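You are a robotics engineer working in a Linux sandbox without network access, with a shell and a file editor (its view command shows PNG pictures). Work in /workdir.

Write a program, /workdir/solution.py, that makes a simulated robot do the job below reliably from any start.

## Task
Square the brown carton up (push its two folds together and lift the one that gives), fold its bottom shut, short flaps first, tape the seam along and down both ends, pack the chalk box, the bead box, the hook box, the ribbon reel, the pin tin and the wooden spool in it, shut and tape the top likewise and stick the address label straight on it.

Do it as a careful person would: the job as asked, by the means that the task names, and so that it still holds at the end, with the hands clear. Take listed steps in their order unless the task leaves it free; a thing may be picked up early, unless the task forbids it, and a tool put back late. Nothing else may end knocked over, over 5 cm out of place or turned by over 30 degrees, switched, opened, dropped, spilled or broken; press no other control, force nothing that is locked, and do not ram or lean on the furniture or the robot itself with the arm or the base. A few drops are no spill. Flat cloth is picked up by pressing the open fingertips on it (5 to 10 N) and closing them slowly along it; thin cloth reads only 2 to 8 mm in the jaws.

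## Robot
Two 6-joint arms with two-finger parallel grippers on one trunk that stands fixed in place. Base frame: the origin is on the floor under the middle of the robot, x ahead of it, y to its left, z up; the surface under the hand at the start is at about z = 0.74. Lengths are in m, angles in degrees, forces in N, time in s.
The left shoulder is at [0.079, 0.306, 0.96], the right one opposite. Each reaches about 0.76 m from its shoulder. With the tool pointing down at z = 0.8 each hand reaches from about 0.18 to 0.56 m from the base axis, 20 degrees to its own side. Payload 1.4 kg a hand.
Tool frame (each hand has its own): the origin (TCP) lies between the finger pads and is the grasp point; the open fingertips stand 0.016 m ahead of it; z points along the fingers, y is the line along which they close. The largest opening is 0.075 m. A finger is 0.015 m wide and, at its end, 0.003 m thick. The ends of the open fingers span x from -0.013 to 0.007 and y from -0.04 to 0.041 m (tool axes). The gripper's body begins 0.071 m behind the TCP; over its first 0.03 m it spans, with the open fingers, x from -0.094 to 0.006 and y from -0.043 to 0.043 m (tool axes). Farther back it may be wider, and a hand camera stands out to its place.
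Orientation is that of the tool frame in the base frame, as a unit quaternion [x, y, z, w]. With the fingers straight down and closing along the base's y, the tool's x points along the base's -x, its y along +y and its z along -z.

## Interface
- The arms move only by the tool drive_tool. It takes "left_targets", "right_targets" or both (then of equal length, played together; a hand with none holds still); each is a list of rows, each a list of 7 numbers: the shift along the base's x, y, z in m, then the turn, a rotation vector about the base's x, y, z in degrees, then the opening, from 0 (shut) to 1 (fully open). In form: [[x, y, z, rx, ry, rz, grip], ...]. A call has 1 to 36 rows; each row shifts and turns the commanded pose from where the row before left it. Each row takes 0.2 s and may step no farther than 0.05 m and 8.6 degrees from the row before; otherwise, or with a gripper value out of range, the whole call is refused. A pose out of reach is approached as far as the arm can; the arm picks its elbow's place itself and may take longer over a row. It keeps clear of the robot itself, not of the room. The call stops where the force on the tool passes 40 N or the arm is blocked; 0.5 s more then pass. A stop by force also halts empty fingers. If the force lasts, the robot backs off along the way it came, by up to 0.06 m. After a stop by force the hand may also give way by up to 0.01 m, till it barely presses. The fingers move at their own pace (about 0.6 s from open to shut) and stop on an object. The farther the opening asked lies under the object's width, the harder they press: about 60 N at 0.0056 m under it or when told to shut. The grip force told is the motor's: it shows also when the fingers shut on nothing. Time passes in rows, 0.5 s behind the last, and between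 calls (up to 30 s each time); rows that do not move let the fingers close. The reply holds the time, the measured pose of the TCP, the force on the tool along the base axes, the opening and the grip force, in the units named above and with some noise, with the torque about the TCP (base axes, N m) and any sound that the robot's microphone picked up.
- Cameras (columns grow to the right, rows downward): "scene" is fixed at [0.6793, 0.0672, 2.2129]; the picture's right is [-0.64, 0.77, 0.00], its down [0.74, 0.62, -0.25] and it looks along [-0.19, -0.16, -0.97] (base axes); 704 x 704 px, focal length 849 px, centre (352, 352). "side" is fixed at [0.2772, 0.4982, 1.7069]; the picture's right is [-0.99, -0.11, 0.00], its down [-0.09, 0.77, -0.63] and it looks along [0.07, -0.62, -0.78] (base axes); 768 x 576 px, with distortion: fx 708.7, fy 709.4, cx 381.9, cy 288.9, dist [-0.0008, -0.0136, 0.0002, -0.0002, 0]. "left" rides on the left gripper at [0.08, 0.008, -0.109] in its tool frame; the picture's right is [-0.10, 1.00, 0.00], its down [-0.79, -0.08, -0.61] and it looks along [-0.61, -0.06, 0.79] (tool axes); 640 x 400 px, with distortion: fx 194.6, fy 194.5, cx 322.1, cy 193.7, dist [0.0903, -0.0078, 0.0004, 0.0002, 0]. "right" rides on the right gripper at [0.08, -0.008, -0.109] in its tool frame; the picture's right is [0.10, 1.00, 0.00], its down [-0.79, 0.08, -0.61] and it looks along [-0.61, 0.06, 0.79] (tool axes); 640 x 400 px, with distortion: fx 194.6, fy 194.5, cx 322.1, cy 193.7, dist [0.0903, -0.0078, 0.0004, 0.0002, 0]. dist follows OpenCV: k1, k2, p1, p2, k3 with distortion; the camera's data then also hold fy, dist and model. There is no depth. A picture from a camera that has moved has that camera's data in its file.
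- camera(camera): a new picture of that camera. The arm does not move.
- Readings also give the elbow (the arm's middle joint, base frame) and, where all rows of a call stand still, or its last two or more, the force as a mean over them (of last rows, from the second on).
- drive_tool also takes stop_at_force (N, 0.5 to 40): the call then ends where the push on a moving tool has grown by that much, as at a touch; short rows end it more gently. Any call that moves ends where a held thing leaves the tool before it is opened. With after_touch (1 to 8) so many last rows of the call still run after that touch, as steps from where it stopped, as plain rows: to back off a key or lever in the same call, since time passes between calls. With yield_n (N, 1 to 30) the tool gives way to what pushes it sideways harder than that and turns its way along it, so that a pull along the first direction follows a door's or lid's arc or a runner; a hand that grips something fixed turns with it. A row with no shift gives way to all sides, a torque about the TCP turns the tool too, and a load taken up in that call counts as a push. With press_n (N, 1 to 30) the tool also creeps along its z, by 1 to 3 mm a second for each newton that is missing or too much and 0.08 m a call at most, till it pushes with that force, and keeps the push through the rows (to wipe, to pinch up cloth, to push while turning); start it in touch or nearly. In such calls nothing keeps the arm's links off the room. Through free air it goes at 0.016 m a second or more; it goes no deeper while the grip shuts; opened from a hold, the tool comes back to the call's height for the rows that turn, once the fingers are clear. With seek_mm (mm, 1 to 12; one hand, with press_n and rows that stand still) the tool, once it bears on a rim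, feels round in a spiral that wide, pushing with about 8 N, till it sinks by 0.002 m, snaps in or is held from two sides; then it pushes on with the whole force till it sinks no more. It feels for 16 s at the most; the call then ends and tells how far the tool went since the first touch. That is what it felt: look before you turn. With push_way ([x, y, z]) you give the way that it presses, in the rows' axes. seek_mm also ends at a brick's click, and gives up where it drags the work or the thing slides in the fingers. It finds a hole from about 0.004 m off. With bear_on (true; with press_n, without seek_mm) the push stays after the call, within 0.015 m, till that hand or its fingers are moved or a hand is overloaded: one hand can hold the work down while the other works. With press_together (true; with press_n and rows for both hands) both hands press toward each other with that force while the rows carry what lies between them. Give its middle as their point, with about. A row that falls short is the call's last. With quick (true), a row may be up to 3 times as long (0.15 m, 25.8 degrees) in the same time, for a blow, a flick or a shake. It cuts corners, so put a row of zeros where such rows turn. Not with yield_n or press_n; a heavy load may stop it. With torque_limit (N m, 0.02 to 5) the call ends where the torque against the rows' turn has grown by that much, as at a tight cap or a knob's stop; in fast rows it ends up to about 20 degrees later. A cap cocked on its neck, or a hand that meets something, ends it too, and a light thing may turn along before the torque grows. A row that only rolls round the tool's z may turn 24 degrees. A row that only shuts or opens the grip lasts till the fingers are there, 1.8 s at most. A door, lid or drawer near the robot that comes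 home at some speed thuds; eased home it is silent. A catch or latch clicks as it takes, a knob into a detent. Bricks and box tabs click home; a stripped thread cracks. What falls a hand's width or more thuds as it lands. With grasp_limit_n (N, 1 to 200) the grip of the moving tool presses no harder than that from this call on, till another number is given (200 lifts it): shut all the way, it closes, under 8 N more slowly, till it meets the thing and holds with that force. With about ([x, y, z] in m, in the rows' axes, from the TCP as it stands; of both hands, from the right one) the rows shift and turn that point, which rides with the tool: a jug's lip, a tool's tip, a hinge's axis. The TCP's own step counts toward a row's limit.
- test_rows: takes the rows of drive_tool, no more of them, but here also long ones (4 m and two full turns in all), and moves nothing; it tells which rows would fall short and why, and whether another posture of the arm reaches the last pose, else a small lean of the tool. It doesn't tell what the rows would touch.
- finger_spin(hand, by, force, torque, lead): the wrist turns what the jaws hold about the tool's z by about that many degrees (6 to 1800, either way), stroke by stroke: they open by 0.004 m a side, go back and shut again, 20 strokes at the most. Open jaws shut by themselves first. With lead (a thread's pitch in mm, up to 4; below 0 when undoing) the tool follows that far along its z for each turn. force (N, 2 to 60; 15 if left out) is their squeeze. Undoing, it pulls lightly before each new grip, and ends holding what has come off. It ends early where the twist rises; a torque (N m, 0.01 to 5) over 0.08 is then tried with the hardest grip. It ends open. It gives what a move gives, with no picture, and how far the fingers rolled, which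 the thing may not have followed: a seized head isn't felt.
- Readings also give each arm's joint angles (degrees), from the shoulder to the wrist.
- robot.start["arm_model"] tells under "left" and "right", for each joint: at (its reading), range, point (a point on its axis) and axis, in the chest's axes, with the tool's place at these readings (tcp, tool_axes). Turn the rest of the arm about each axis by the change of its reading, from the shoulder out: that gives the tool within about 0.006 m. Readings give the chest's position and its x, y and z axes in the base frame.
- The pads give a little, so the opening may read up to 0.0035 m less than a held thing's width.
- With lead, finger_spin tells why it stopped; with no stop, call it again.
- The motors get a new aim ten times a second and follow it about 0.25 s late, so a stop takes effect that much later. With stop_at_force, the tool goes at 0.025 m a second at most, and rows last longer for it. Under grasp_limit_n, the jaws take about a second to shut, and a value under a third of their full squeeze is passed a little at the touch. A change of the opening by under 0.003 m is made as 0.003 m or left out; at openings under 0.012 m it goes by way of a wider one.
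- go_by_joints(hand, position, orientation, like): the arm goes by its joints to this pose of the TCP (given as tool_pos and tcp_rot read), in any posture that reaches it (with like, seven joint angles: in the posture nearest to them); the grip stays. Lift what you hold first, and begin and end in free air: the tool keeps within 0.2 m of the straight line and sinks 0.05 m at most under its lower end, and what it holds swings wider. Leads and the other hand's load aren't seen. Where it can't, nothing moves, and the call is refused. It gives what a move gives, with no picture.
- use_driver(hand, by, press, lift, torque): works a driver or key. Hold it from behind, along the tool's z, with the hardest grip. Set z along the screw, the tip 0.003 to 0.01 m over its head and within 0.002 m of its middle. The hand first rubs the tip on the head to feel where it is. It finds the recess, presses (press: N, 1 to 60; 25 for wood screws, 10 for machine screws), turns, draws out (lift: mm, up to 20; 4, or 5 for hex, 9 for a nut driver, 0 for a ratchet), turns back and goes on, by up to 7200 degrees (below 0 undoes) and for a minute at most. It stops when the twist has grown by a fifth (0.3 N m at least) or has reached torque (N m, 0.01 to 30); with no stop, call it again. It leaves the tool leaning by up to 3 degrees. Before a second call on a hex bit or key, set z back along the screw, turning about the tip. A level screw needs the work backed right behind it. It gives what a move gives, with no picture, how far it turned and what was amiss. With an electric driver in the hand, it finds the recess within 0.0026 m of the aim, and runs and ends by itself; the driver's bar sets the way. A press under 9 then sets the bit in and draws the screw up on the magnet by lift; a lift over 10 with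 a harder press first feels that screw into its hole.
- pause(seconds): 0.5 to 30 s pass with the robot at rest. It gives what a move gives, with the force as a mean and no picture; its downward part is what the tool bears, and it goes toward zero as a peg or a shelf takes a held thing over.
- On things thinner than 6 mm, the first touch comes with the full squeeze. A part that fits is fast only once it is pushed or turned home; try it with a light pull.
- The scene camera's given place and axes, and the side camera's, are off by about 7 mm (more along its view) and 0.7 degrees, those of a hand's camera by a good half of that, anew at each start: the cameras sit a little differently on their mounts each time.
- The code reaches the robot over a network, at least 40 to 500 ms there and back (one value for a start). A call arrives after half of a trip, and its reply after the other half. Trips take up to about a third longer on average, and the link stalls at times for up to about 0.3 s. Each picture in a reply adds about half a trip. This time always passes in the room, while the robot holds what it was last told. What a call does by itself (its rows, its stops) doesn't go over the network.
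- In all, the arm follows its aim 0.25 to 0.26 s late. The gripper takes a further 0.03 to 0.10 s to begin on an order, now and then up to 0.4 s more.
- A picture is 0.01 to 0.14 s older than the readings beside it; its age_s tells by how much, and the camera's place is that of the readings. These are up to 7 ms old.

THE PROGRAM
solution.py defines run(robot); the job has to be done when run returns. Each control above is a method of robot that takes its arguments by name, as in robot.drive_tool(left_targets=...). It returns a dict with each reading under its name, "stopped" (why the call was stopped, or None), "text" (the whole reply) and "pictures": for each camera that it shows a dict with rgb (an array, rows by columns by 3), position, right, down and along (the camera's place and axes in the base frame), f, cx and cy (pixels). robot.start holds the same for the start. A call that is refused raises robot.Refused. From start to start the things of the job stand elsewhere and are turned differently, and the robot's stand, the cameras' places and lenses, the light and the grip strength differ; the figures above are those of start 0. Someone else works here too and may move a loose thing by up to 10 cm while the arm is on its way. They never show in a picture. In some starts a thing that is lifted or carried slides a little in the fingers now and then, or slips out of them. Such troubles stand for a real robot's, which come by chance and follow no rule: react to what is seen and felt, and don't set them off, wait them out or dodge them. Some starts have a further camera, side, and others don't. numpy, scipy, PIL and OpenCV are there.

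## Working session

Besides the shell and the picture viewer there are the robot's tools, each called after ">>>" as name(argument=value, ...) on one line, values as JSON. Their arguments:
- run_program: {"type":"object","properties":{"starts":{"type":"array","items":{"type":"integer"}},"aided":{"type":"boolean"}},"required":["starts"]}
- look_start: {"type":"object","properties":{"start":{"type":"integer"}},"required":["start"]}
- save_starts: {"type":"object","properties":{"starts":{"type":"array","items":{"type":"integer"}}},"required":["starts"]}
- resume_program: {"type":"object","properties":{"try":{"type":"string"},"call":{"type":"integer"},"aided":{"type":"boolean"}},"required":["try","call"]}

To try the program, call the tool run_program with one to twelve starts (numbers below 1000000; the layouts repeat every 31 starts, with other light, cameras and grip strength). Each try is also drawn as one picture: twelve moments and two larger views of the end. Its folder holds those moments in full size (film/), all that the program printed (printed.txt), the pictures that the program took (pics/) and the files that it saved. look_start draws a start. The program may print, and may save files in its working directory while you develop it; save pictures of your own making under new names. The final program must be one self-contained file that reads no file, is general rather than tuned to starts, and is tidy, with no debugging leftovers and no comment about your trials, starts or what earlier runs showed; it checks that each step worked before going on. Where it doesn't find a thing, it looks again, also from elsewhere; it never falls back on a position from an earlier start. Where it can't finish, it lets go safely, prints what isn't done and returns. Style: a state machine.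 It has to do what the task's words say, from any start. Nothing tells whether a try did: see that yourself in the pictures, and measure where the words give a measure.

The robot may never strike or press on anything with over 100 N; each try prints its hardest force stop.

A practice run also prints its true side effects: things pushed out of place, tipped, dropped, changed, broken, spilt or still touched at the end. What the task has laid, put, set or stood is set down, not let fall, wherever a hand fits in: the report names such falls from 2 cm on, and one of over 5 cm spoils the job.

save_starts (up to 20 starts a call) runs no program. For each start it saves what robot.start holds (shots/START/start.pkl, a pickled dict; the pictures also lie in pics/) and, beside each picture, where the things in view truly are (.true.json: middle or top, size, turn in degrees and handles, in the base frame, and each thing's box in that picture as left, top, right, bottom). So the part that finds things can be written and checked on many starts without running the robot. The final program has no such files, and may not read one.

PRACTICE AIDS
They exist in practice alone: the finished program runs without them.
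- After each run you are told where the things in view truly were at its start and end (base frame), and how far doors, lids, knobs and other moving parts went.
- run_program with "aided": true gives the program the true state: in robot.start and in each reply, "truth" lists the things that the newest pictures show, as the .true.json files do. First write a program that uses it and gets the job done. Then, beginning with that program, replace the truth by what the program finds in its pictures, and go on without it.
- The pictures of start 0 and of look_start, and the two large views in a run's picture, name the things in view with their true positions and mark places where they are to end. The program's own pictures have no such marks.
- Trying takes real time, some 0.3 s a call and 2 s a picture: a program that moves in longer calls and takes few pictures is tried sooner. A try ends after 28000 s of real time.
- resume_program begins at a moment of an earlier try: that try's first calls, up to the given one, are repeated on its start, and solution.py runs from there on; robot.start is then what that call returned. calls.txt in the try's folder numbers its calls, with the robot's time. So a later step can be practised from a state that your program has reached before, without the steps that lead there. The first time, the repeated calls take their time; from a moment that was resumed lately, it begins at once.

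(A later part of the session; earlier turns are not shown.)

```bash
cd /workdir; cat src/motion.py src/eyes.py
```

```text
from plan import *


# ---------------------------------------------------------------- moving the arms

PARK = {'left': vec(25, -12, 95, 70, 0, 0), 'right': vec(5, -25, 85, 70, 0, 0)}
NO_LOAD = np.zeros((0, 4))


def between(A, B, step=0.03, turn_step=7.0):
    """Poses on the straight way from A to B, without A."""
    d, a = gap(A, B)
    n = max(1, math.ceil(max(d / step, a / turn_step) - 1e-6))
    return [blend(A, B, (i + 1) / n) for i in range(n)]


def by_joints(hand, qa, qb, step=0.036, turn_step=7.5):
    """Poses on the way from one set of joint angles to another, without the first."""
    n = max(1, int(np.abs(qb - qa).max() / turn_step))
    while True:
        poses = [fk(hand, qa + (qb - qa) * i / n) for i in range(n + 1)]
        steps = np.array([gap(a, b) for a, b in zip(poses, poses[1:])]).max(axis=0)
        over = max(steps[0] / step, steps[1] / turn_step)
        if over <= 1:
            return poses[1:]
        n = max(n + 1, int(n * over))


def other(hand):
    return HANDS[1 - HANDS.index(hand)]


class Arms:
    """Drives the two arms. Poses are true ones unless they are called read; cmd is what a hand was last told."""

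    def __init__(self, robot):
        self.robot = robot
        self.last = robot.pause(seconds=0.5)
        self.sent = {h: self.read(h) for h in HANDS}
        self.opening = {h: min(OPEN, self.width(h)) for h in HANDS}
        self.load = dict.fromkeys(HANDS, NO_LOAD)
        self.sounds = []
        self.rng = np.random.default_rng(1)
        self.true_up({h: Truing(h) for h in HANDS})

    def true_up(self, truing):
        self.truing = truing
        self.cmd = {h: truing[h].true(self.sent[h]) for h in HANDS}

    def read(self, hand):
        return frame(self.last[hand + '_tool_pos'], Rot.from_quat(self.last[hand + '_tcp_rot']).as_matrix())

    def pose(self, hand, pushes=()):
        T = self.truing[hand].true(self.read(hand))
        return loaded(hand, T, pushes, -GIVE_UNREAD) if pushes else T

    def tip(self, hand, pushes=()):
        return apply(self.pose(hand, pushes), TIP)

    def width(self, hand):
        return self.last[hand + '_grip_width']

    def force(self, hand):
        return np.array(self.last[hand + '_force'], float)

    def joints(self, hand):
        return reach(hand, self.pose(hand))

    def shape(self, hand):
        return np.vstack([hand_balls(max(self.opening[hand], self.width(hand))), self.load[hand]])

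    def balls(self, hand):
        return arm_balls(hand, self.joints(hand), self.shape(hand))

    def play(self, paths, openings=None, **options):
        """Runs through the poses of one or both hands. Returns why it stopped early, or None."""
        self.opening.update(openings or {})
        aims = [{h: self.sent[h] for h in paths}]
        for i in range(max(len(p) for p in paths.values())):
            was, goal = aims[-1], {h: self.truing[h].read(p[min(i, len(p) - 1)]) for h, p in paths.items()}
            n = int(np.max([vec(*gap(was[h], goal[h])) / (0.049, 8.5) for h in paths])) + 1
            aims += [{h: blend(was[h], goal[h], (k + 1) / n) for h in paths} for k in range(n)]
        for i in range(0, len(aims) - 1, 36):
            part = aims[i:i + 37]
            rows = {h + '_targets': [[*map(float, (b[h] - a[h])[:3, 3]), *map(float, rotvec(b[h][:3, :3] @ a[h][:3, :3].T)),
                                      float(np.clip(self.opening[h] / OPEN, 0, 1))] for a, b in zip(part, part[1:])]
                    for h in paths}
            self.last = self.robot.drive_tool(**rows, **options)
            lines = self.last['text'].split('\n')
            self.sounds += [s.strip() for line in lines if line.startswith('heard:') for s in line[6:].split(',')]
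            stop = self.last['stopped'] or next((line for line in lines if 'out of reach' in line), None)
            if stop:
                self.sent.update({h: self.read(h) for h in paths})
                self.cmd.update({h: self.pose(h) for h in paths})
                return stop
            self.sent.update(part[-1])
        self.cmd.update({h: p[-1] for h, p in paths.items()})
        return None

    def run(self, paths, openings=None, **options):
        stop = self.play(paths, openings, **options)
        if stop:
            raise Trouble(stop)

    def line(self, hand, *poses, step=0.02, opening=None, **options):
        path = [self.cmd[hand]]
        for T in poses:
            path += between(path[-1], T, step)
        self.run({hand: path[1:]}, None if opening is None else {hand: opening}, **options)

    def both(self, *pairs, step=0.02):
        """Moves the two hands together through pairs of poses."""
        paths = {h: [self.cmd[h]] for h in HANDS}
        for pair in pairs:
            n = max(len(between(paths[h][-1], pair[h], step)) for h in HANDS)
            for h in HANDS:
                paths[h] += [blend(paths[h][-1], pair[h], (i + 1) / n) for i in range(n)]
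        self.run({h: p[1:] for h, p in paths.items()})

    def shift(self, hand, d, **options):
        self.line(hand, shifted(self.cmd[hand], d), **options)

    def grip(self, hand, opening, **options):
        self.run({hand: [self.cmd[hand]]}, {hand: opening}, **options)

    def settle(self, hand, T, within=0.0015):
        """Makes up for the friction of the joints till the fingertips are where T has them."""
        for _ in range(2):
            miss = apply(T, TIP) - self.tip(hand)
            if np.abs(miss).max() > within:
                self.shift(hand, 0.7 * miss, step=0.004)

    def feel(self, hand, d, force=4.0):
        """Moves by d till something is touched, and tells where the fingertips then are."""
        stop = self.play({hand: between(self.cmd[hand], shifted(self.cmd[hand], d), 0.002)}, stop_at_force=force)
        if not stop or 'out of reach' in stop:
            raise Trouble(stop or 'the %s hand found nothing to touch' % hand)
        return self.tip(hand)

    def route(self, hand, goal, blocks):
        """Joint angles on a clear way to the goal."""
        start, shape, beside = self.joints(hand), self.shape(hand), self.balls(other(hand))

        def room(q):
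            balls = arm_balls(hand, q, shape)
            return min(room_gap(balls, blocks), self_gap(balls), arms_gap(balls, beside) - 0.015)

        ends = [(q, room(q)) for q in (start, goal)]
        weights = vec(1, 1, 0.8, 0.5, 0.4, 0.25)

        def far(a, b):
            return np.linalg.norm((a - b) * weights)

        def clear(a, b):
            n = int(far(a, b) / 2.0) + 1
            for i in sorted(range(1, n + 1), key=lambda k: -(k & -k)):
                q = a + (b - a) * i / n
                if room(q) < min([0.035] + [min(g, 0.035) - 0.004 + 0.001 * far(q, e) for e, g in ends]):
                    return False
            return True

        if clear(start, goal):
            return [start, goal]
        low, high = Q_LOW + 8, Q_HIGH - 8
        low[2] = 48
        trees = [[(start, None)], [(goal, None)]]

        def trace(tree, i):
            return [] if i is None else trace(tree, tree[i][1]) + [tree[i][0]]

        for k in range(1500):
            tree, opposite = trees[k % 2], trees[1 - k % 2]
            i = self.rng.integers(len(tree)) if k > 60 else 0
            q = tree[i][0] + self.rng.normal(size=6) * vec(12, 10, 14, 16, 18, 25) * self.rng.uniform(0.3, 1.6)
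            q = np.clip(q + vec(0, -9, -3, 0, 0, 0), low, high)
            if not clear(tree[i][0], q):
                continue
            tree.append((q, i))
            for j in np.argsort([far(q, node[0]) for node in opposite])[:2]:
                if clear(q, opposite[j][0]):
                    way = trace(tree, len(tree) - 1) + trace(opposite, j)[::-1]
                    way = way[::-1] if k % 2 else way
                    short = [way.pop(0)]
                    while way:
                        m = next((m for m in range(len(way) - 1, 0, -1) if clear(short[-1], way[m])), 0)
                        short.append(way[m])
                        way = way[m + 1:]
                    return short
        raise Trouble('no clear way for the %s arm' % hand)

    def travel(self, hand, T, blocks, opening=None, step=0.036):
        """Takes a hand to T through free air."""
        if opening is not None:
            self.opening[hand] = opening
        way = self.route(hand, reach(hand, T), blocks)
        self.run({hand: [P for a, b in zip(way, way[1:]) for P in by_joints(hand, a, b, step, 7.5 * step / 0.036)]})

    def park(self, hand, blocks):
        if np.abs(self.joints(hand) - PARK[hand]).max() > 6:
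            self.travel(hand, fk(hand, PARK[hand]), blocks)
from motion import *


# ---------------------------------------------------------------- looking

EYE = vec(0.08, 0, -0.109)


def looking(target, az, dip, distance, roll):
    """A tool pose from which the hand's camera sees a point clear of the fingers."""
    R = pointing(az, dip, roll) @ ry(14)
    return frame(target - distance * heading(az, dip) - R @ EYE, R)


def vantages(hand, target, distances=(0.38, 0.32, 0.45)):
    """Poses for looking at a point, the handiest first."""
    az, s = azimuth(target - arm_base(hand)), SIDE[hand]
    options = variants((20, 45, 0, 70, -25), (45, 32, 60, 75), distances, (0, 45, -45, 90, -90))
    return (looking(target, az - s * swing, dip, distance, s * roll) for swing, dip, distance, roll in options)


class Eyes:
    """Takes pictures and places them in the true frame."""

    def __init__(self, robot, arms):
        self.robot, self.arms = robot, arms
        self.mount, self.scene_move, self.scene_eye, self.doubt = {}, np.eye(4), None, 6.0

    def look(self, camera):
        view = View(self.robot.camera(camera=camera)['pictures'][camera])
        view.camera, view.given = camera, view.T
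        view.reads, view.shapes = ({h: get(h) for h in HANDS} for get in (self.arms.read, self.arms.shape))
        if camera in HANDS:
            self.mount.setdefault(camera, inv(view.reads[camera]) @ view.T)
            view.reads[camera] = view.T @ inv(self.mount[camera])
            view.shapes[camera] = hand_balls(self.arms.width(camera))[:-4]
        return self.place(view)

    def place(self, view):
        tools = {h: self.arms.truing[h].true(view.reads[h]) for h in HANDS}
        view.hidden = np.vstack([arm_balls(h, reach(h, tools[h]), view.shapes[h]) for h in HANDS])
        if view.camera in HANDS:
            view.tool = tools[view.camera]
            view.T = view.tool @ self.arms.truing[view.camera].mount @ self.mount[view.camera]
            view.pivot, view.spread = view.tool[:3, 3], self.doubt * vec(0.003, 0.003, 0.003, 0.6, 0.6, 0.6)
        else:
            view.T = self.scene_move @ view.given
            view.pivot, view.spread = vec(0.45, -0.2, TABLE), vec(0.002, 0.002, 0.004, 0.3, 0.3, 0.25)
            self.scene_eye = view.T[:3, 3]
        return view

    def unblocked(self, hand, T, target, radius):
        """By how many millimetres an arm in this pose keeps out of the scene camera's view of a ball."""
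        balls = arm_balls(hand, reach(hand, T), hand_balls(0))
        return 1000 * (np.linalg.norm(np.cross(balls[:, :3] - target, unit(self.scene_eye - target)), axis=1) - balls[:, 3] - radius).min()

    def watch(self, hand, target, radius, blocks, skip=0, **options):
        """Takes a hand to where both it and the scene camera see a ball; skip leaves out the handiest poses."""
        beside = self.arms.balls(other(hand))

        def margins(T):
            yield comfort({hand: T}, 0.03, blocks)
            balls = arm_balls(hand, reach(hand, T), hand_balls(0.03))
            yield 1000 * min(room_gap(balls, blocks) - 0.025, arms_gap(balls, beside) - 0.05)
            yield 12 + 0.05 * self.unblocked(hand, T, target, radius)

        poses = (T for T in itertools.islice(vantages(hand, target, **options), skip, None) if spare(ik(hand, T)) > 0)
        margin, T = best(poses, margins, 12)
        if margin < 2:
            return False
        d, a = gap(T, self.arms.cmd[hand])
        if d > 0.03 or a > 6:
            self.arms.travel(hand, T, blocks)
        return True


def roughly(view, C):
    """The carton moved and turned on the table to where the view is brownest."""
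    grid = np.array([(x, y, 0) for x in (-0.9, 0, 0.9) for y in (-0.8, 0.8)])
    P = np.vstack([apply(b.T, grid * b.half) for b in C.blocks()])
    shifts = np.array([(x, y, 0) for x in np.arange(-12, 13) * 0.0125 for y in np.arange(-12, 13) * 0.0125])
    brown, found = view.brown(), []
    for yaw in range(-40, 41, 8):
        M = about(C.middle, rz(yaw))
        Q = apply(M, P) + shifts[:, None]
        score = np.where(view.shows(Q.reshape(-1, 3)).reshape(Q.shape[:2]), view.read(brown, view.pixels(Q)), 0.6).mean(axis=1)
        score -= 0.1 * np.linalg.norm(shifts, axis=1) + 0.0003 * abs(yaw)
        found.append((score.max(), shifted(M, shifts[score.argmax()])))
    return C.but(max(found, key=lambda f: f[0])[1] @ C.T)
```

```bash
cd /workdir; cat src/job1.py src/job2.py src/job.py src/harness.py
```

```text
from eyes import *


# ---------------------------------------------------------------- keeping track of things

SURE = {'flat carton': 0.35, 'rod block': 0.45, 'sheet': 0.55, 'label': 0.72, 'tape gun': 0.8}


def loose(place=0.008, yaw=3.0, skew=0.0, short=0.0, long=0.0, tilt=0.0):
    """How far the carton's pose and shape may be from what is thought."""
    return vec(place, place, 0.002 * tilt, tilt, tilt, yaw, skew, short, short, long, long) + 1e-6


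class Bench:
    """What the robot knows of the bench and the carton, and how it finds that out."""

    def __init__(self, robot):
        self.arms = Arms(robot)
        self.eyes = Eyes(robot, self.arms)
        self.room = Room()
        self.carton = None

    def around(self, *without):
        """All that a travelling arm has to keep clear of."""
        return self.room.blocks(*without) + (self.carton.blocks() if self.carton else [])

    def park(self, hands=HANDS):
        for hand in sorted(hands, key=lambda h: -self.arms.pose(h)[2, 3]):
            self.arms.park(hand, self.around())

    def go(self, hand, T, opening=None, blocks=None, **options):
        """Takes a hand to T; the other one, if it is idle and in the way, makes room."""
        goal = arm_balls(hand, reach(hand, T), self.arms.shape(hand))
        if arms_gap(goal, self.arms.balls(other(hand))) < 0.1:
            self.park([other(hand)])
        self.arms.travel(hand, T, self.around() if blocks is None else blocks, opening, **options)

    def go_both(self, poses, opening):
        goal = arm_balls('left', reach('left', poses['left']), hand_balls(opening))
        for hand in HANDS if arms_gap(goal, self.arms.balls('right')) > 0.04 else HANDS[::-1]:
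            self.arms.travel(hand, poses[hand], self.around(), opening)

    def region(self, name):
        """Where a thing is looked for: middle, reach, yaw, its swing, and the places that others take up."""
        room = self.room
        if name == 'flat carton':
            return vec(0.47, -0.22, TABLE), (0.28, 0.35), -88, 48
        if room.bench is None:
            ahead = {'rod block': (0.06, 0.5, 0), 'tape gun': (-0.07, -0.34, 0)}[name]
            return self.carton.middle + ahead, 0.2, 5, 25
        yaw = azimuth(room.bench[:3, 0])
        if name in Room.LANDMARKS:
            T = room.bench @ Room.LANDMARKS[name]
            return T[:3, 3], 0.13, azimuth(T[:3, 0]), 25
        if name == 'sheet':
            return apply(room.bench, (0.43, 0.48, 0)), 0.13, yaw, 25
        if name == 'label':
            return apply(room.bench, (0.37, 0.82, 0)), 0.2, yaw - 90, 55
        taken = [standing(apply(room.bench, (*p, 0)), yaw, (1, 1, 0.2)) for p in ((-0.5, 0.8), (0.4, 1.45))]
        taken += [Block(b.T, b.half + 0.012) for n in room.seen if n not in (name, 'rod block') for b in room.shapes(n)]
        taken += [Block(shifted(b.T, lift * UP), b.half + 0.008) for b in self.carton.blocks() for lift in (0.015, 0.035)]
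        return apply(room.bench, (0.23, 0.74, 0)), 0.29, 0, 180, taken

    def views_of(self, target, reach):
        """One view after another of a patch of the table: the scene camera's, then the hands' from several sides."""
        yield self.eyes.look('scene')
        hands = sorted(HANDS, key=lambda h: np.linalg.norm(target - arm_base(h)))
        for i, (x, y) in enumerate(((0, 0), (-0.5, 0), (0.5, 0), (0, -0.5), (0, 0.5))):
            hand = hands[i == 3]
            if self.eyes.watch(hand, target + np.max(reach) * vec(x, y, 0), 0.15, self.around(), 25 * i, distances=(0.3, 0.36, 0.43)):
                yield self.eyes.look(hand)
                yield self.eyes.look('scene')

    def find(self, name, views=()):
        """Looks for a thing, first in the given views and then in new ones."""
        self.room.seen.pop(name, None)
        region = self.region(name)
        for view in itertools.chain(views, self.views_of(*region[:2])):
            sighting = search(view, name, *region)
            if sighting.score > SURE.get(name, 0.6):
                return sighting
        raise Trouble('the %s was not found' % name)

    def note(self, name, views=()):
        self.room.seen[name] = self.find(name, views)

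    def true_up(self, scene):
        """Views the flat carton from many poses to learn how the arms and cameras truly lie. Returns the views."""
        arms, C, sightings, views = self.arms, self.carton, [], []
        blocks = [Block(b.T, b.half + 0.025) for b in self.around()] + [standing((0.6, 0), 0, (0.85, 2, 0.1))]
        for hand in HANDS:
            poses = [T for T in vantages(hand, C.middle, (0.29, 0.38)) if spare(ik(hand, T)) > 10
                     and comfort({hand: T}, 0, blocks) > 10 and T[2, 3] > TABLE + 0.14]
            joints = np.array([ik(hand, T) for T in poses]) * vec(2, 2, 2, 1, 1, 0.7)
            picked = [0]
            while len(picked) < 5:
                picked.append(int(np.linalg.norm(joints[:, None] - joints[picked], axis=2).min(axis=1).argmax()))
            for i in sorted(picked[1:], key=lambda k: joints[k, 5]) + [0]:
                arms.travel(hand, poses[i], blocks, 0)
                view = self.eyes.look(hand)
                fit = Fit(C, loose(0, 0), [view])
                views.append(view)
                if fit.found > 80 and fit.support > 0.5:
                    sightings.append((hand, view.reads[hand], fit.moves[0] @ view.tool @ arms.truing[hand].mount,
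                                      fit.P[-6:, -6:] * np.outer(view.spread, view.spread)))
            arms.park(hand, blocks)
        again = Fit(C, loose(0.004, 1), [self.eyes.look('scene')])
        if again.support < 0.5 or np.linalg.norm(again.shape.middle - C.middle) > 0.003:
            raise Trouble('the carton moved while it was measured')
        truing, slide, misses = calibrate(sightings, C.middle)
        if min(sum(s[0] == h and m < 60 for s, m in zip(sightings, misses)) for h in HANDS) < 3:
            raise Trouble('the views of the carton do not agree')
        arms.true_up(truing)
        self.carton, self.eyes.doubt = C.but(slide @ C.T), 1.0
        scene.pivot, scene.spread = scene.T[:3, 3], vec(0.007, 0.007, 0.012, 0.7, 0.7, 0.7)
        self.eyes.scene_move = Fit(self.carton, loose(0, 0), [scene]).moves[0] @ self.eyes.scene_move
        return [self.eyes.place(view) for view in [scene] + views]

    def locate(self, spread, watchers=HANDS, cameras=()):
        """Fits the carton to the pictures of the scene camera, of some hands that go to look and of other cameras."""
        watchers = [h for h in watchers if self.eyes.watch(h, self.carton.middle, 0.16, self.around())]
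        views = [self.eyes.look(camera) for camera in ('scene', *watchers, *cameras)]
        fit = Fit(self.carton, spread, views)
        if fit.support < 0.6:
            wider = Fit(roughly(views[0], self.carton), np.maximum(2 * spread, loose(0.015, 6)), views)
            fit = max(fit, wider, key=lambda f: f.found)
        if fit.support < 0.4:
            raise Trouble('the carton does not look as it should')
        self.carton = fit.shape
        return self.carton
from job1 import *


# ---------------------------------------------------------------- handling the carton

def required(plan, what):
    margin, option = plan
    if margin < 0.5:
        raise Trouble('there is no room to ' + what)
    return option


class Folder(Bench):
    """The moves that shift, open, turn and fold the carton."""

    def touch_table(self, hand, T):
        """Feels for the table under a pose; returns by how much it seems to lie too high."""
        self.arms.line(hand, shifted(T, (TABLE + 0.012 - apply(T, TIP)[2]) * UP))
        error = self.arms.feel(hand, -0.03 * UP)[2] - TABLE
        if abs(error) > 0.009:
            raise Trouble('something is in the way of the fingers')
        return error

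    def clamped(self, points, turns, force):
        """The commands under which the two fingertips push toward each other at the points."""
        way = force * unit(points['right'] - points['left'])
        return {h: loaded(h, tipped(points[h], turns[h]), [(SIDE[h] * way, points[h])]) for h in HANDS}

    def slide_flat(self, goal):
        arms, C = self.arms, self.carton
        turns, depth = required(plan_slide(C, goal, self.room.blocks()), 'slide the carton')
        errors = dict.fromkeys(HANDS, 0.0)

        def points(C, out, up):
            return {h: vec(*p[:2], TABLE + errors[h] + up) - SIDE[h] * out * C.e for h, p in folds(C, depth).items()}

        self.go_both(self.clamped(points(C, 0.011, 0.06), turns, 0), 0)
        C = self.unmoved(loose(0.004, 1))
        for h in HANDS:
            errors[h] = self.touch_table(h, tipped(points(C, 0.011, 0)[h], turns[h]))
        arms.both(self.clamped(points(C, 0.011, 0.002), turns, 0), self.clamped(points(C, 0.002, 0.002), turns, 3), step=0.004)
        way = [C.but(blend(C.T, goal.T, s)) for s in (0.25, 0.5, 0.75, 1)]
        arms.both(*[self.clamped(points(c, 0.002, 0.002), turns, 3) for c in way], step=0.007)
        self.carton = goal
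        arms.both(*[self.clamped(points(goal, 0.011, up), turns, 0) for up in (0.003, 0.07)], step=0.01)

    def unmoved(self, spread):
        """Checks with all cameras that the carton is still where the hands have come for it."""
        was = self.carton
        d, a = gap(was.T, self.locate(spread, (), HANDS).T)
        if d > 0.012 or a > 5:
            raise Trouble('the carton has been moved')
        return self.carton

    def pin_lower_layer(self, pin):
        """Sets the left fingertips on the strip of the lower layer that shows under the upper one; returns their pose."""
        arms, C = self.arms, self.carton
        T = pin_pose(C, *pin)
        T = shifted(T, self.touch_table('left', shifted(T, 0.018 * C.w)) * UP)
        arms.line('left', shifted(T, 0.018 * C.w + 0.0028 * UP), shifted(T, 0.011 * C.w + 0.0028 * UP), step=0.003)
        arms.settle('left', shifted(T, 0.011 * C.w + 0.0028 * UP), 0.0008)
        arms.shift('left', -0.014 * C.w, step=0.003)
        rise = arms.feel('left', -0.016 * UP - 0.004 * C.w)[2] - apply(T, TIP)[2] + BOARD
        TRACE('rise', rise)
        if not 0.0015 < rise < 0.0068:
            raise Trouble('the finger missed the lower layer')
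        return arms.pose('left')

    def open_up(self):
        arms = self.arms
        pin, lifter = required(plan_squaring(self.carton, self.room.blocks()), 'square the carton')
        self.go_both({'left': shifted(pin_pose(self.carton, *pin), 0.018 * self.carton.w + 0.05 * UP),
                      'right': shifted(fold_pose(self.carton, *lifter, 0), 0.018 * self.carton.e + 0.05 * UP)}, 0)
        C = self.unmoved(loose(0.004, 1))
        low = (self.touch_table('right', shifted(fold_pose(C, *lifter, 0), 0.018 * C.e)) - 0.0065) * UP
        arms.line('right', shifted(fold_pose(C, *lifter, 2), low + 0.018 * C.e))
        T = self.pin_lower_layer(pin)
        arms.line('left', loaded('left', T, [(-15 * UP, apply(T, TIP))]), step=0.004)
        C = self.locate(loose(0.004, 1.5), (), HANDS)

        def swing(angles, step):
            arms.line('right', *[shifted(fold_pose(C, *lifter, a), low - 0.009 * C.e * ramp(-a, -90, -30)) for a in angles], step=step)

        swing(range(2, 43, 8), 0.004)
        self.carton = C.but(skew=42)
        if abs(self.locate(loose(0.004, 1.5, 8), (), HANDS).skew - 42) > 15:
            raise Trouble('the fold did not give')
        C = self.carton
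        swing([*range(48, 135, 8), 134, *range(126, 69, -8)], 0.012)
        self.carton = C.but(skew=84)
        arms.shift('right', 0.03 * C.e + 0.03 * UP)
        arms.line('left', T, shifted(T, 0.025 * C.w + 0.012 * UP), step=0.008)

    def pinch(self, hand, T, force, opening=0.04):
        """Takes a flap by its edge."""
        self.go(hand, backed(T, 0.04), opening)
        self.arms.line(hand, T, step=0.012)
        self.arms.grip(hand, 0, grasp_limit_n=force)
        if not 0.0008 < self.arms.width(hand) < 0.007:
            raise Trouble('the fingers missed the flap')

    def raise_up(self, goal):
        """Stands the lying carton on its far end at the goal, squared."""
        arms, C = self.arms, self.carton
        aside = goal.but(shifted(goal.T, (0 if C.sealed else 0.018) * goal.e))
        option = required(plan_raising(C, aside, self.room.blocks()), 'stand the carton up')
        steps, roll = raising(C, aside, *option), option[1]
        edge = C.hinge('F')[0] + (FLAP - 0.002) * turn(C.e, C.flaps['F']) @ C.w + BOARD / 2 * UP
        self.pinch('right', backed(frame(edge, steps[0][1][:3, :3]), -0.011), 20, 0.055)
        arms.line('right', *[T for _, T in steps[1:]], step=0.012)
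        C = steps[-1][0].but(skew=90 if C.sealed else 78, F=6)
        self.carton = C.but(shifted(C.T, steps[-1][0].hinge('F')[0] - C.hinge('F')[0]))
        for _ in range(0 if C.sealed else 4):
            C = self.locate(loose(0.01, 3, 8, 2, 4), ['left'], ['right'])
            if abs(C.skew - 90) < 2.5:
                break
            leaning, shear = tilted(C, 6), -(WIDTH * C.g @ C.e + math.copysign(0.002, C.g @ C.e)) * C.e
            hold = inv(on_far_flap(C, 80, roll)) @ arms.cmd['right']
            T = on_far_flap(leaning, 70, roll) @ hold
            arms.line('right', T, shifted(T, shear), shifted(arms.cmd['right'], shear), step=0.008)
            self.carton = C.but(skew=90)
        arms.grip('right', 0.03)
        arms.line('right', backed(arms.cmd['right'], 0.045))
from job2 import *


# ---------------------------------------------------------------- the state machine

class Job(Folder):
    """Each state does one step, checks it and returns the next state."""

    def survey(self):
        self.park()
        scene = self.eyes.look('scene')
        flat = self.find('flat carton', [scene])
        scene.spread = np.full(6, 1e-6)
        self.carton = Fit(lying_flat(flat.place, flat.yaw), loose(0.012, 3), [scene]).shape
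        for name in ('rod block', 'sheet'):
            self.note(name, [scene])
            self.room.anchor()
        views = self.true_up(scene)
        for name in ('rod block', 'tape gun', 'sheet', 'label', *ITEMS):
            self.note(name, views[:1])
            self.room.anchor()
        self.gun_home = self.room.seen['tape gun']
        return self.make_room

    def make_room(self):
        C, blocks = self.locate(loose(0.01, 3), ()), self.room.blocks()
        margin = min(squaring_margins(C, self.room, blocks))
        if margin < 6:
            better, goal = squaring_place(C, self.room, blocks)
            if better > margin + 3:
                self.slide_flat(goal)
                self.locate(loose(0.01, 4))
        return self.square

    def square(self):
        self.open_up()
        if self.locate(loose(0.006, 2, 8, 3, 3)).skew < 60:
            raise Trouble('the carton has folded up again')
        return self.stand

    def stand(self):
        goal = required(best_place(FOLDING_SPOTS, False, short_flap_margins, self.room, self.room.blocks()), 'fold the flaps')
        TRACE('goal', goal.middle, goal.yaw)
        self.raise_up(goal)
        self.locate(loose(0.008, 3, 5, 4, 4))
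        return None

    def run(self, state):
        while state:
            CHECKPOINT(self, state)
            state = state()
"""dev harness: counts calls, checkpoints, logs fits against the truth"""
import sys,pickle,time,traceback,builtins,os,resource
sys.path.insert(0,'/workdir/src')
import job as J, vision, find
from job import *
np.set_printoptions(suppress=True,linewidth=200)
class Spy:
    def __init__(s,robot,n=0): s.r=robot; s.n=n; s.start=robot.start; s.Refused=robot.Refused; s.truth={}; s.fresh={}; s.t=0; s.pics=0
    def __getattr__(s,k):
        if k.startswith('__') or k=='r': raise AttributeError(k)
        def call(**kw):
            r=getattr(s.r,k)(**kw); s.n+=1; s.t=r.get('time_s',s.t)
            if k=='camera':
                s.pics+=1; new={t['name'].replace('brown carton','C'):t for t in r.get('truth') or []}; s.truth.update(new); s.fresh.update(new); s.lastpic=(s.pics,kw['camera'])
                r['pictures'][kw['camera']]['id']=s.pics
            else:
                s.fresh={}; f=sys._getframe(1); w=[]
                while f and len(w)<12: w.append('%s:%d'%(f.f_code.co_name,f.f_lineno)) if 'job' in f.f_code.co_filename else None; f=f.f_back
                extra=[l for l in r['text'].split('\n') if not l.startswith(('left_','right_','time','chest')) and 'joints allow' not in l]
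                open('log.txt','a').write('%d t%.0f %s %s %s\n'%(s.n,s.t,'<'.join(w[:2]),' '.join('%s%d %s F%s w%.4f'%(h[0].upper(),len(kw[h+'_targets']),r[h+'_tool_pos'],r[h+'_force'],r[h+'_grip_width']) for h in HANDS if h+'_targets' in kw),' '.join(extra)[:200]))
            return r
        return call
    def __reduce__(s): return (int,())
def short(k): return k[2:].replace(' flap','').replace(' bottom','B').replace(' top','T').replace('front','f').replace('back','b').replace('left','l').replace('right','r')
def told(spy,C=None):
    t=spy.fresh; o=[]
    if 'C' in t:
        c=t['C']; o.append('%s y%s t%s'%(np.round((C.T[:3,3]+(WIDTH*C.g+BOARD/2*C.f if C.sealed else -BOARD/2*C.f)-c['centre'])*1000).astype(int) if C else c['centre'],c.get('yaw'),c.get('tilt')))
    w=[x['now'] if 'back' not in k else 180-x['now'] for k,x in t.items() if 'wall' in k and 'now' in x]
    if w: o.append('sk%.0f'%w[0])
    o+=['%s%.0f'%(short(k),x['now']) for k,x in sorted(t.items()) if 'flap' in k and abs(x['now'])>0.9]
    return ' '.join(o)
def main(robot,resume=None,state=None,stop=None):
    if resume:
        run,n=resume.split('/'); import glob
        job,name=pickle.load(open(glob.glob(f'/workdir/runs/{run}*/state_{n}.pkl')[0],'rb')); spy=Spy(robot,int(n)); job.arms.robot=job.eyes.robot=spy
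    else: spy=Spy(robot); job=Job(spy); name='survey'
    builtins.SPY=spy
    class Done(BaseException): pass
    def check(job,st):
        pickle.dump((job,st.__name__),open('state_%d.pkl'%spy.n,'wb')); print('==',st.__name__,'call',spy.n,'t%.0f'%spy.t,'cpu%.0f'%time.process_time())
        if stop and stop(job,st.__name__): raise Done
    builtins.CHECKPOINT=check
    vi=View.__init__
    def vinit(s,p): vi(s,p); s.id=p.get('id')
    View.__init__=vinit
    fi=Fit.__init__
    def finit(s,shape,spread,views,*a):
        fi(s,shape,spread,views,*a); C=s.shape
        pickle.dump((spy.n,shape,spread,[(v.id,v.T,v.hidden,v.spread,v.pivot) for v in views],C,s.moves,dict(spy.fresh)),open('fits.pkl','ab'))
        if spread[0]>1e-5: print('  fit@%d %s (%.3f %.3f %.0f) sk%.0f %s sup%.2f n%d |'%(spy.n,''.join(v.camera[0] for v in views),*C.middle[:2],C.yaw,C.skew,' '.join('%s%.0f'%kv for kv in C.flaps.items() if abs(kv[1])>0.9),s.support,s.found),told(spy,C))
    Fit.__init__=finit
    import job1
    cal=job1.calibrate
    def cal2(S,m): r=cal(S,m); print('  cal',np.round(r[2]).astype(int),np.round(twist(r[1],m),3)); return r
    job1.calibrate=cal2
    se=find.search
    def search2(view,name,*a,**k):
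        S=se(view,name,*a,**k); t=spy.truth.get({'label':'address label','tape gun':'red tape gun'}.get(name,name))
        e=t and np.round((S.place-(vec(*t['centre'])+(rz(t['yaw'])@vec(-.0937,-.0165,0) if name=='tape gun' else 0)))[:2]*1000).astype(int)
        pickle.dump((spy.n,name,a,k,(view.id,view.T,view.hidden,view.spread,view.pivot),S,t),open('finds.pkl','ab'))
        if S.score<0.7 and name!='rod block' or view.camera!='scene' or (t and np.abs(e).max()>5 and name!='rod block'): print('  see@%d'%spy.n,name,view.camera,'%.2f'%S.score,e,t and STENCILS[name].period and round(wrap(S.yaw-t['yaw'],STENCILS[name].period)))
        return S
    for m in list(sys.modules.values()):
        if getattr(m,'search',None) is se: m.search=search2
    try: job.run(getattr(job,state or name) if not callable(state) else type(job.run)(state,job))
    except Done: pass
    except Exception:
        print(''.join(traceback.format_exc().splitlines(True)[-7:]))
    for c in ('scene','left','right'): spy.camera(camera=c)
    print('END call',spy.n,'t%.0f'%spy.t,'cpu%.0f'%time.process_time(),'mem%d'%(resource.getrusage(0).ru_maxrss/1024),told(spy))
```

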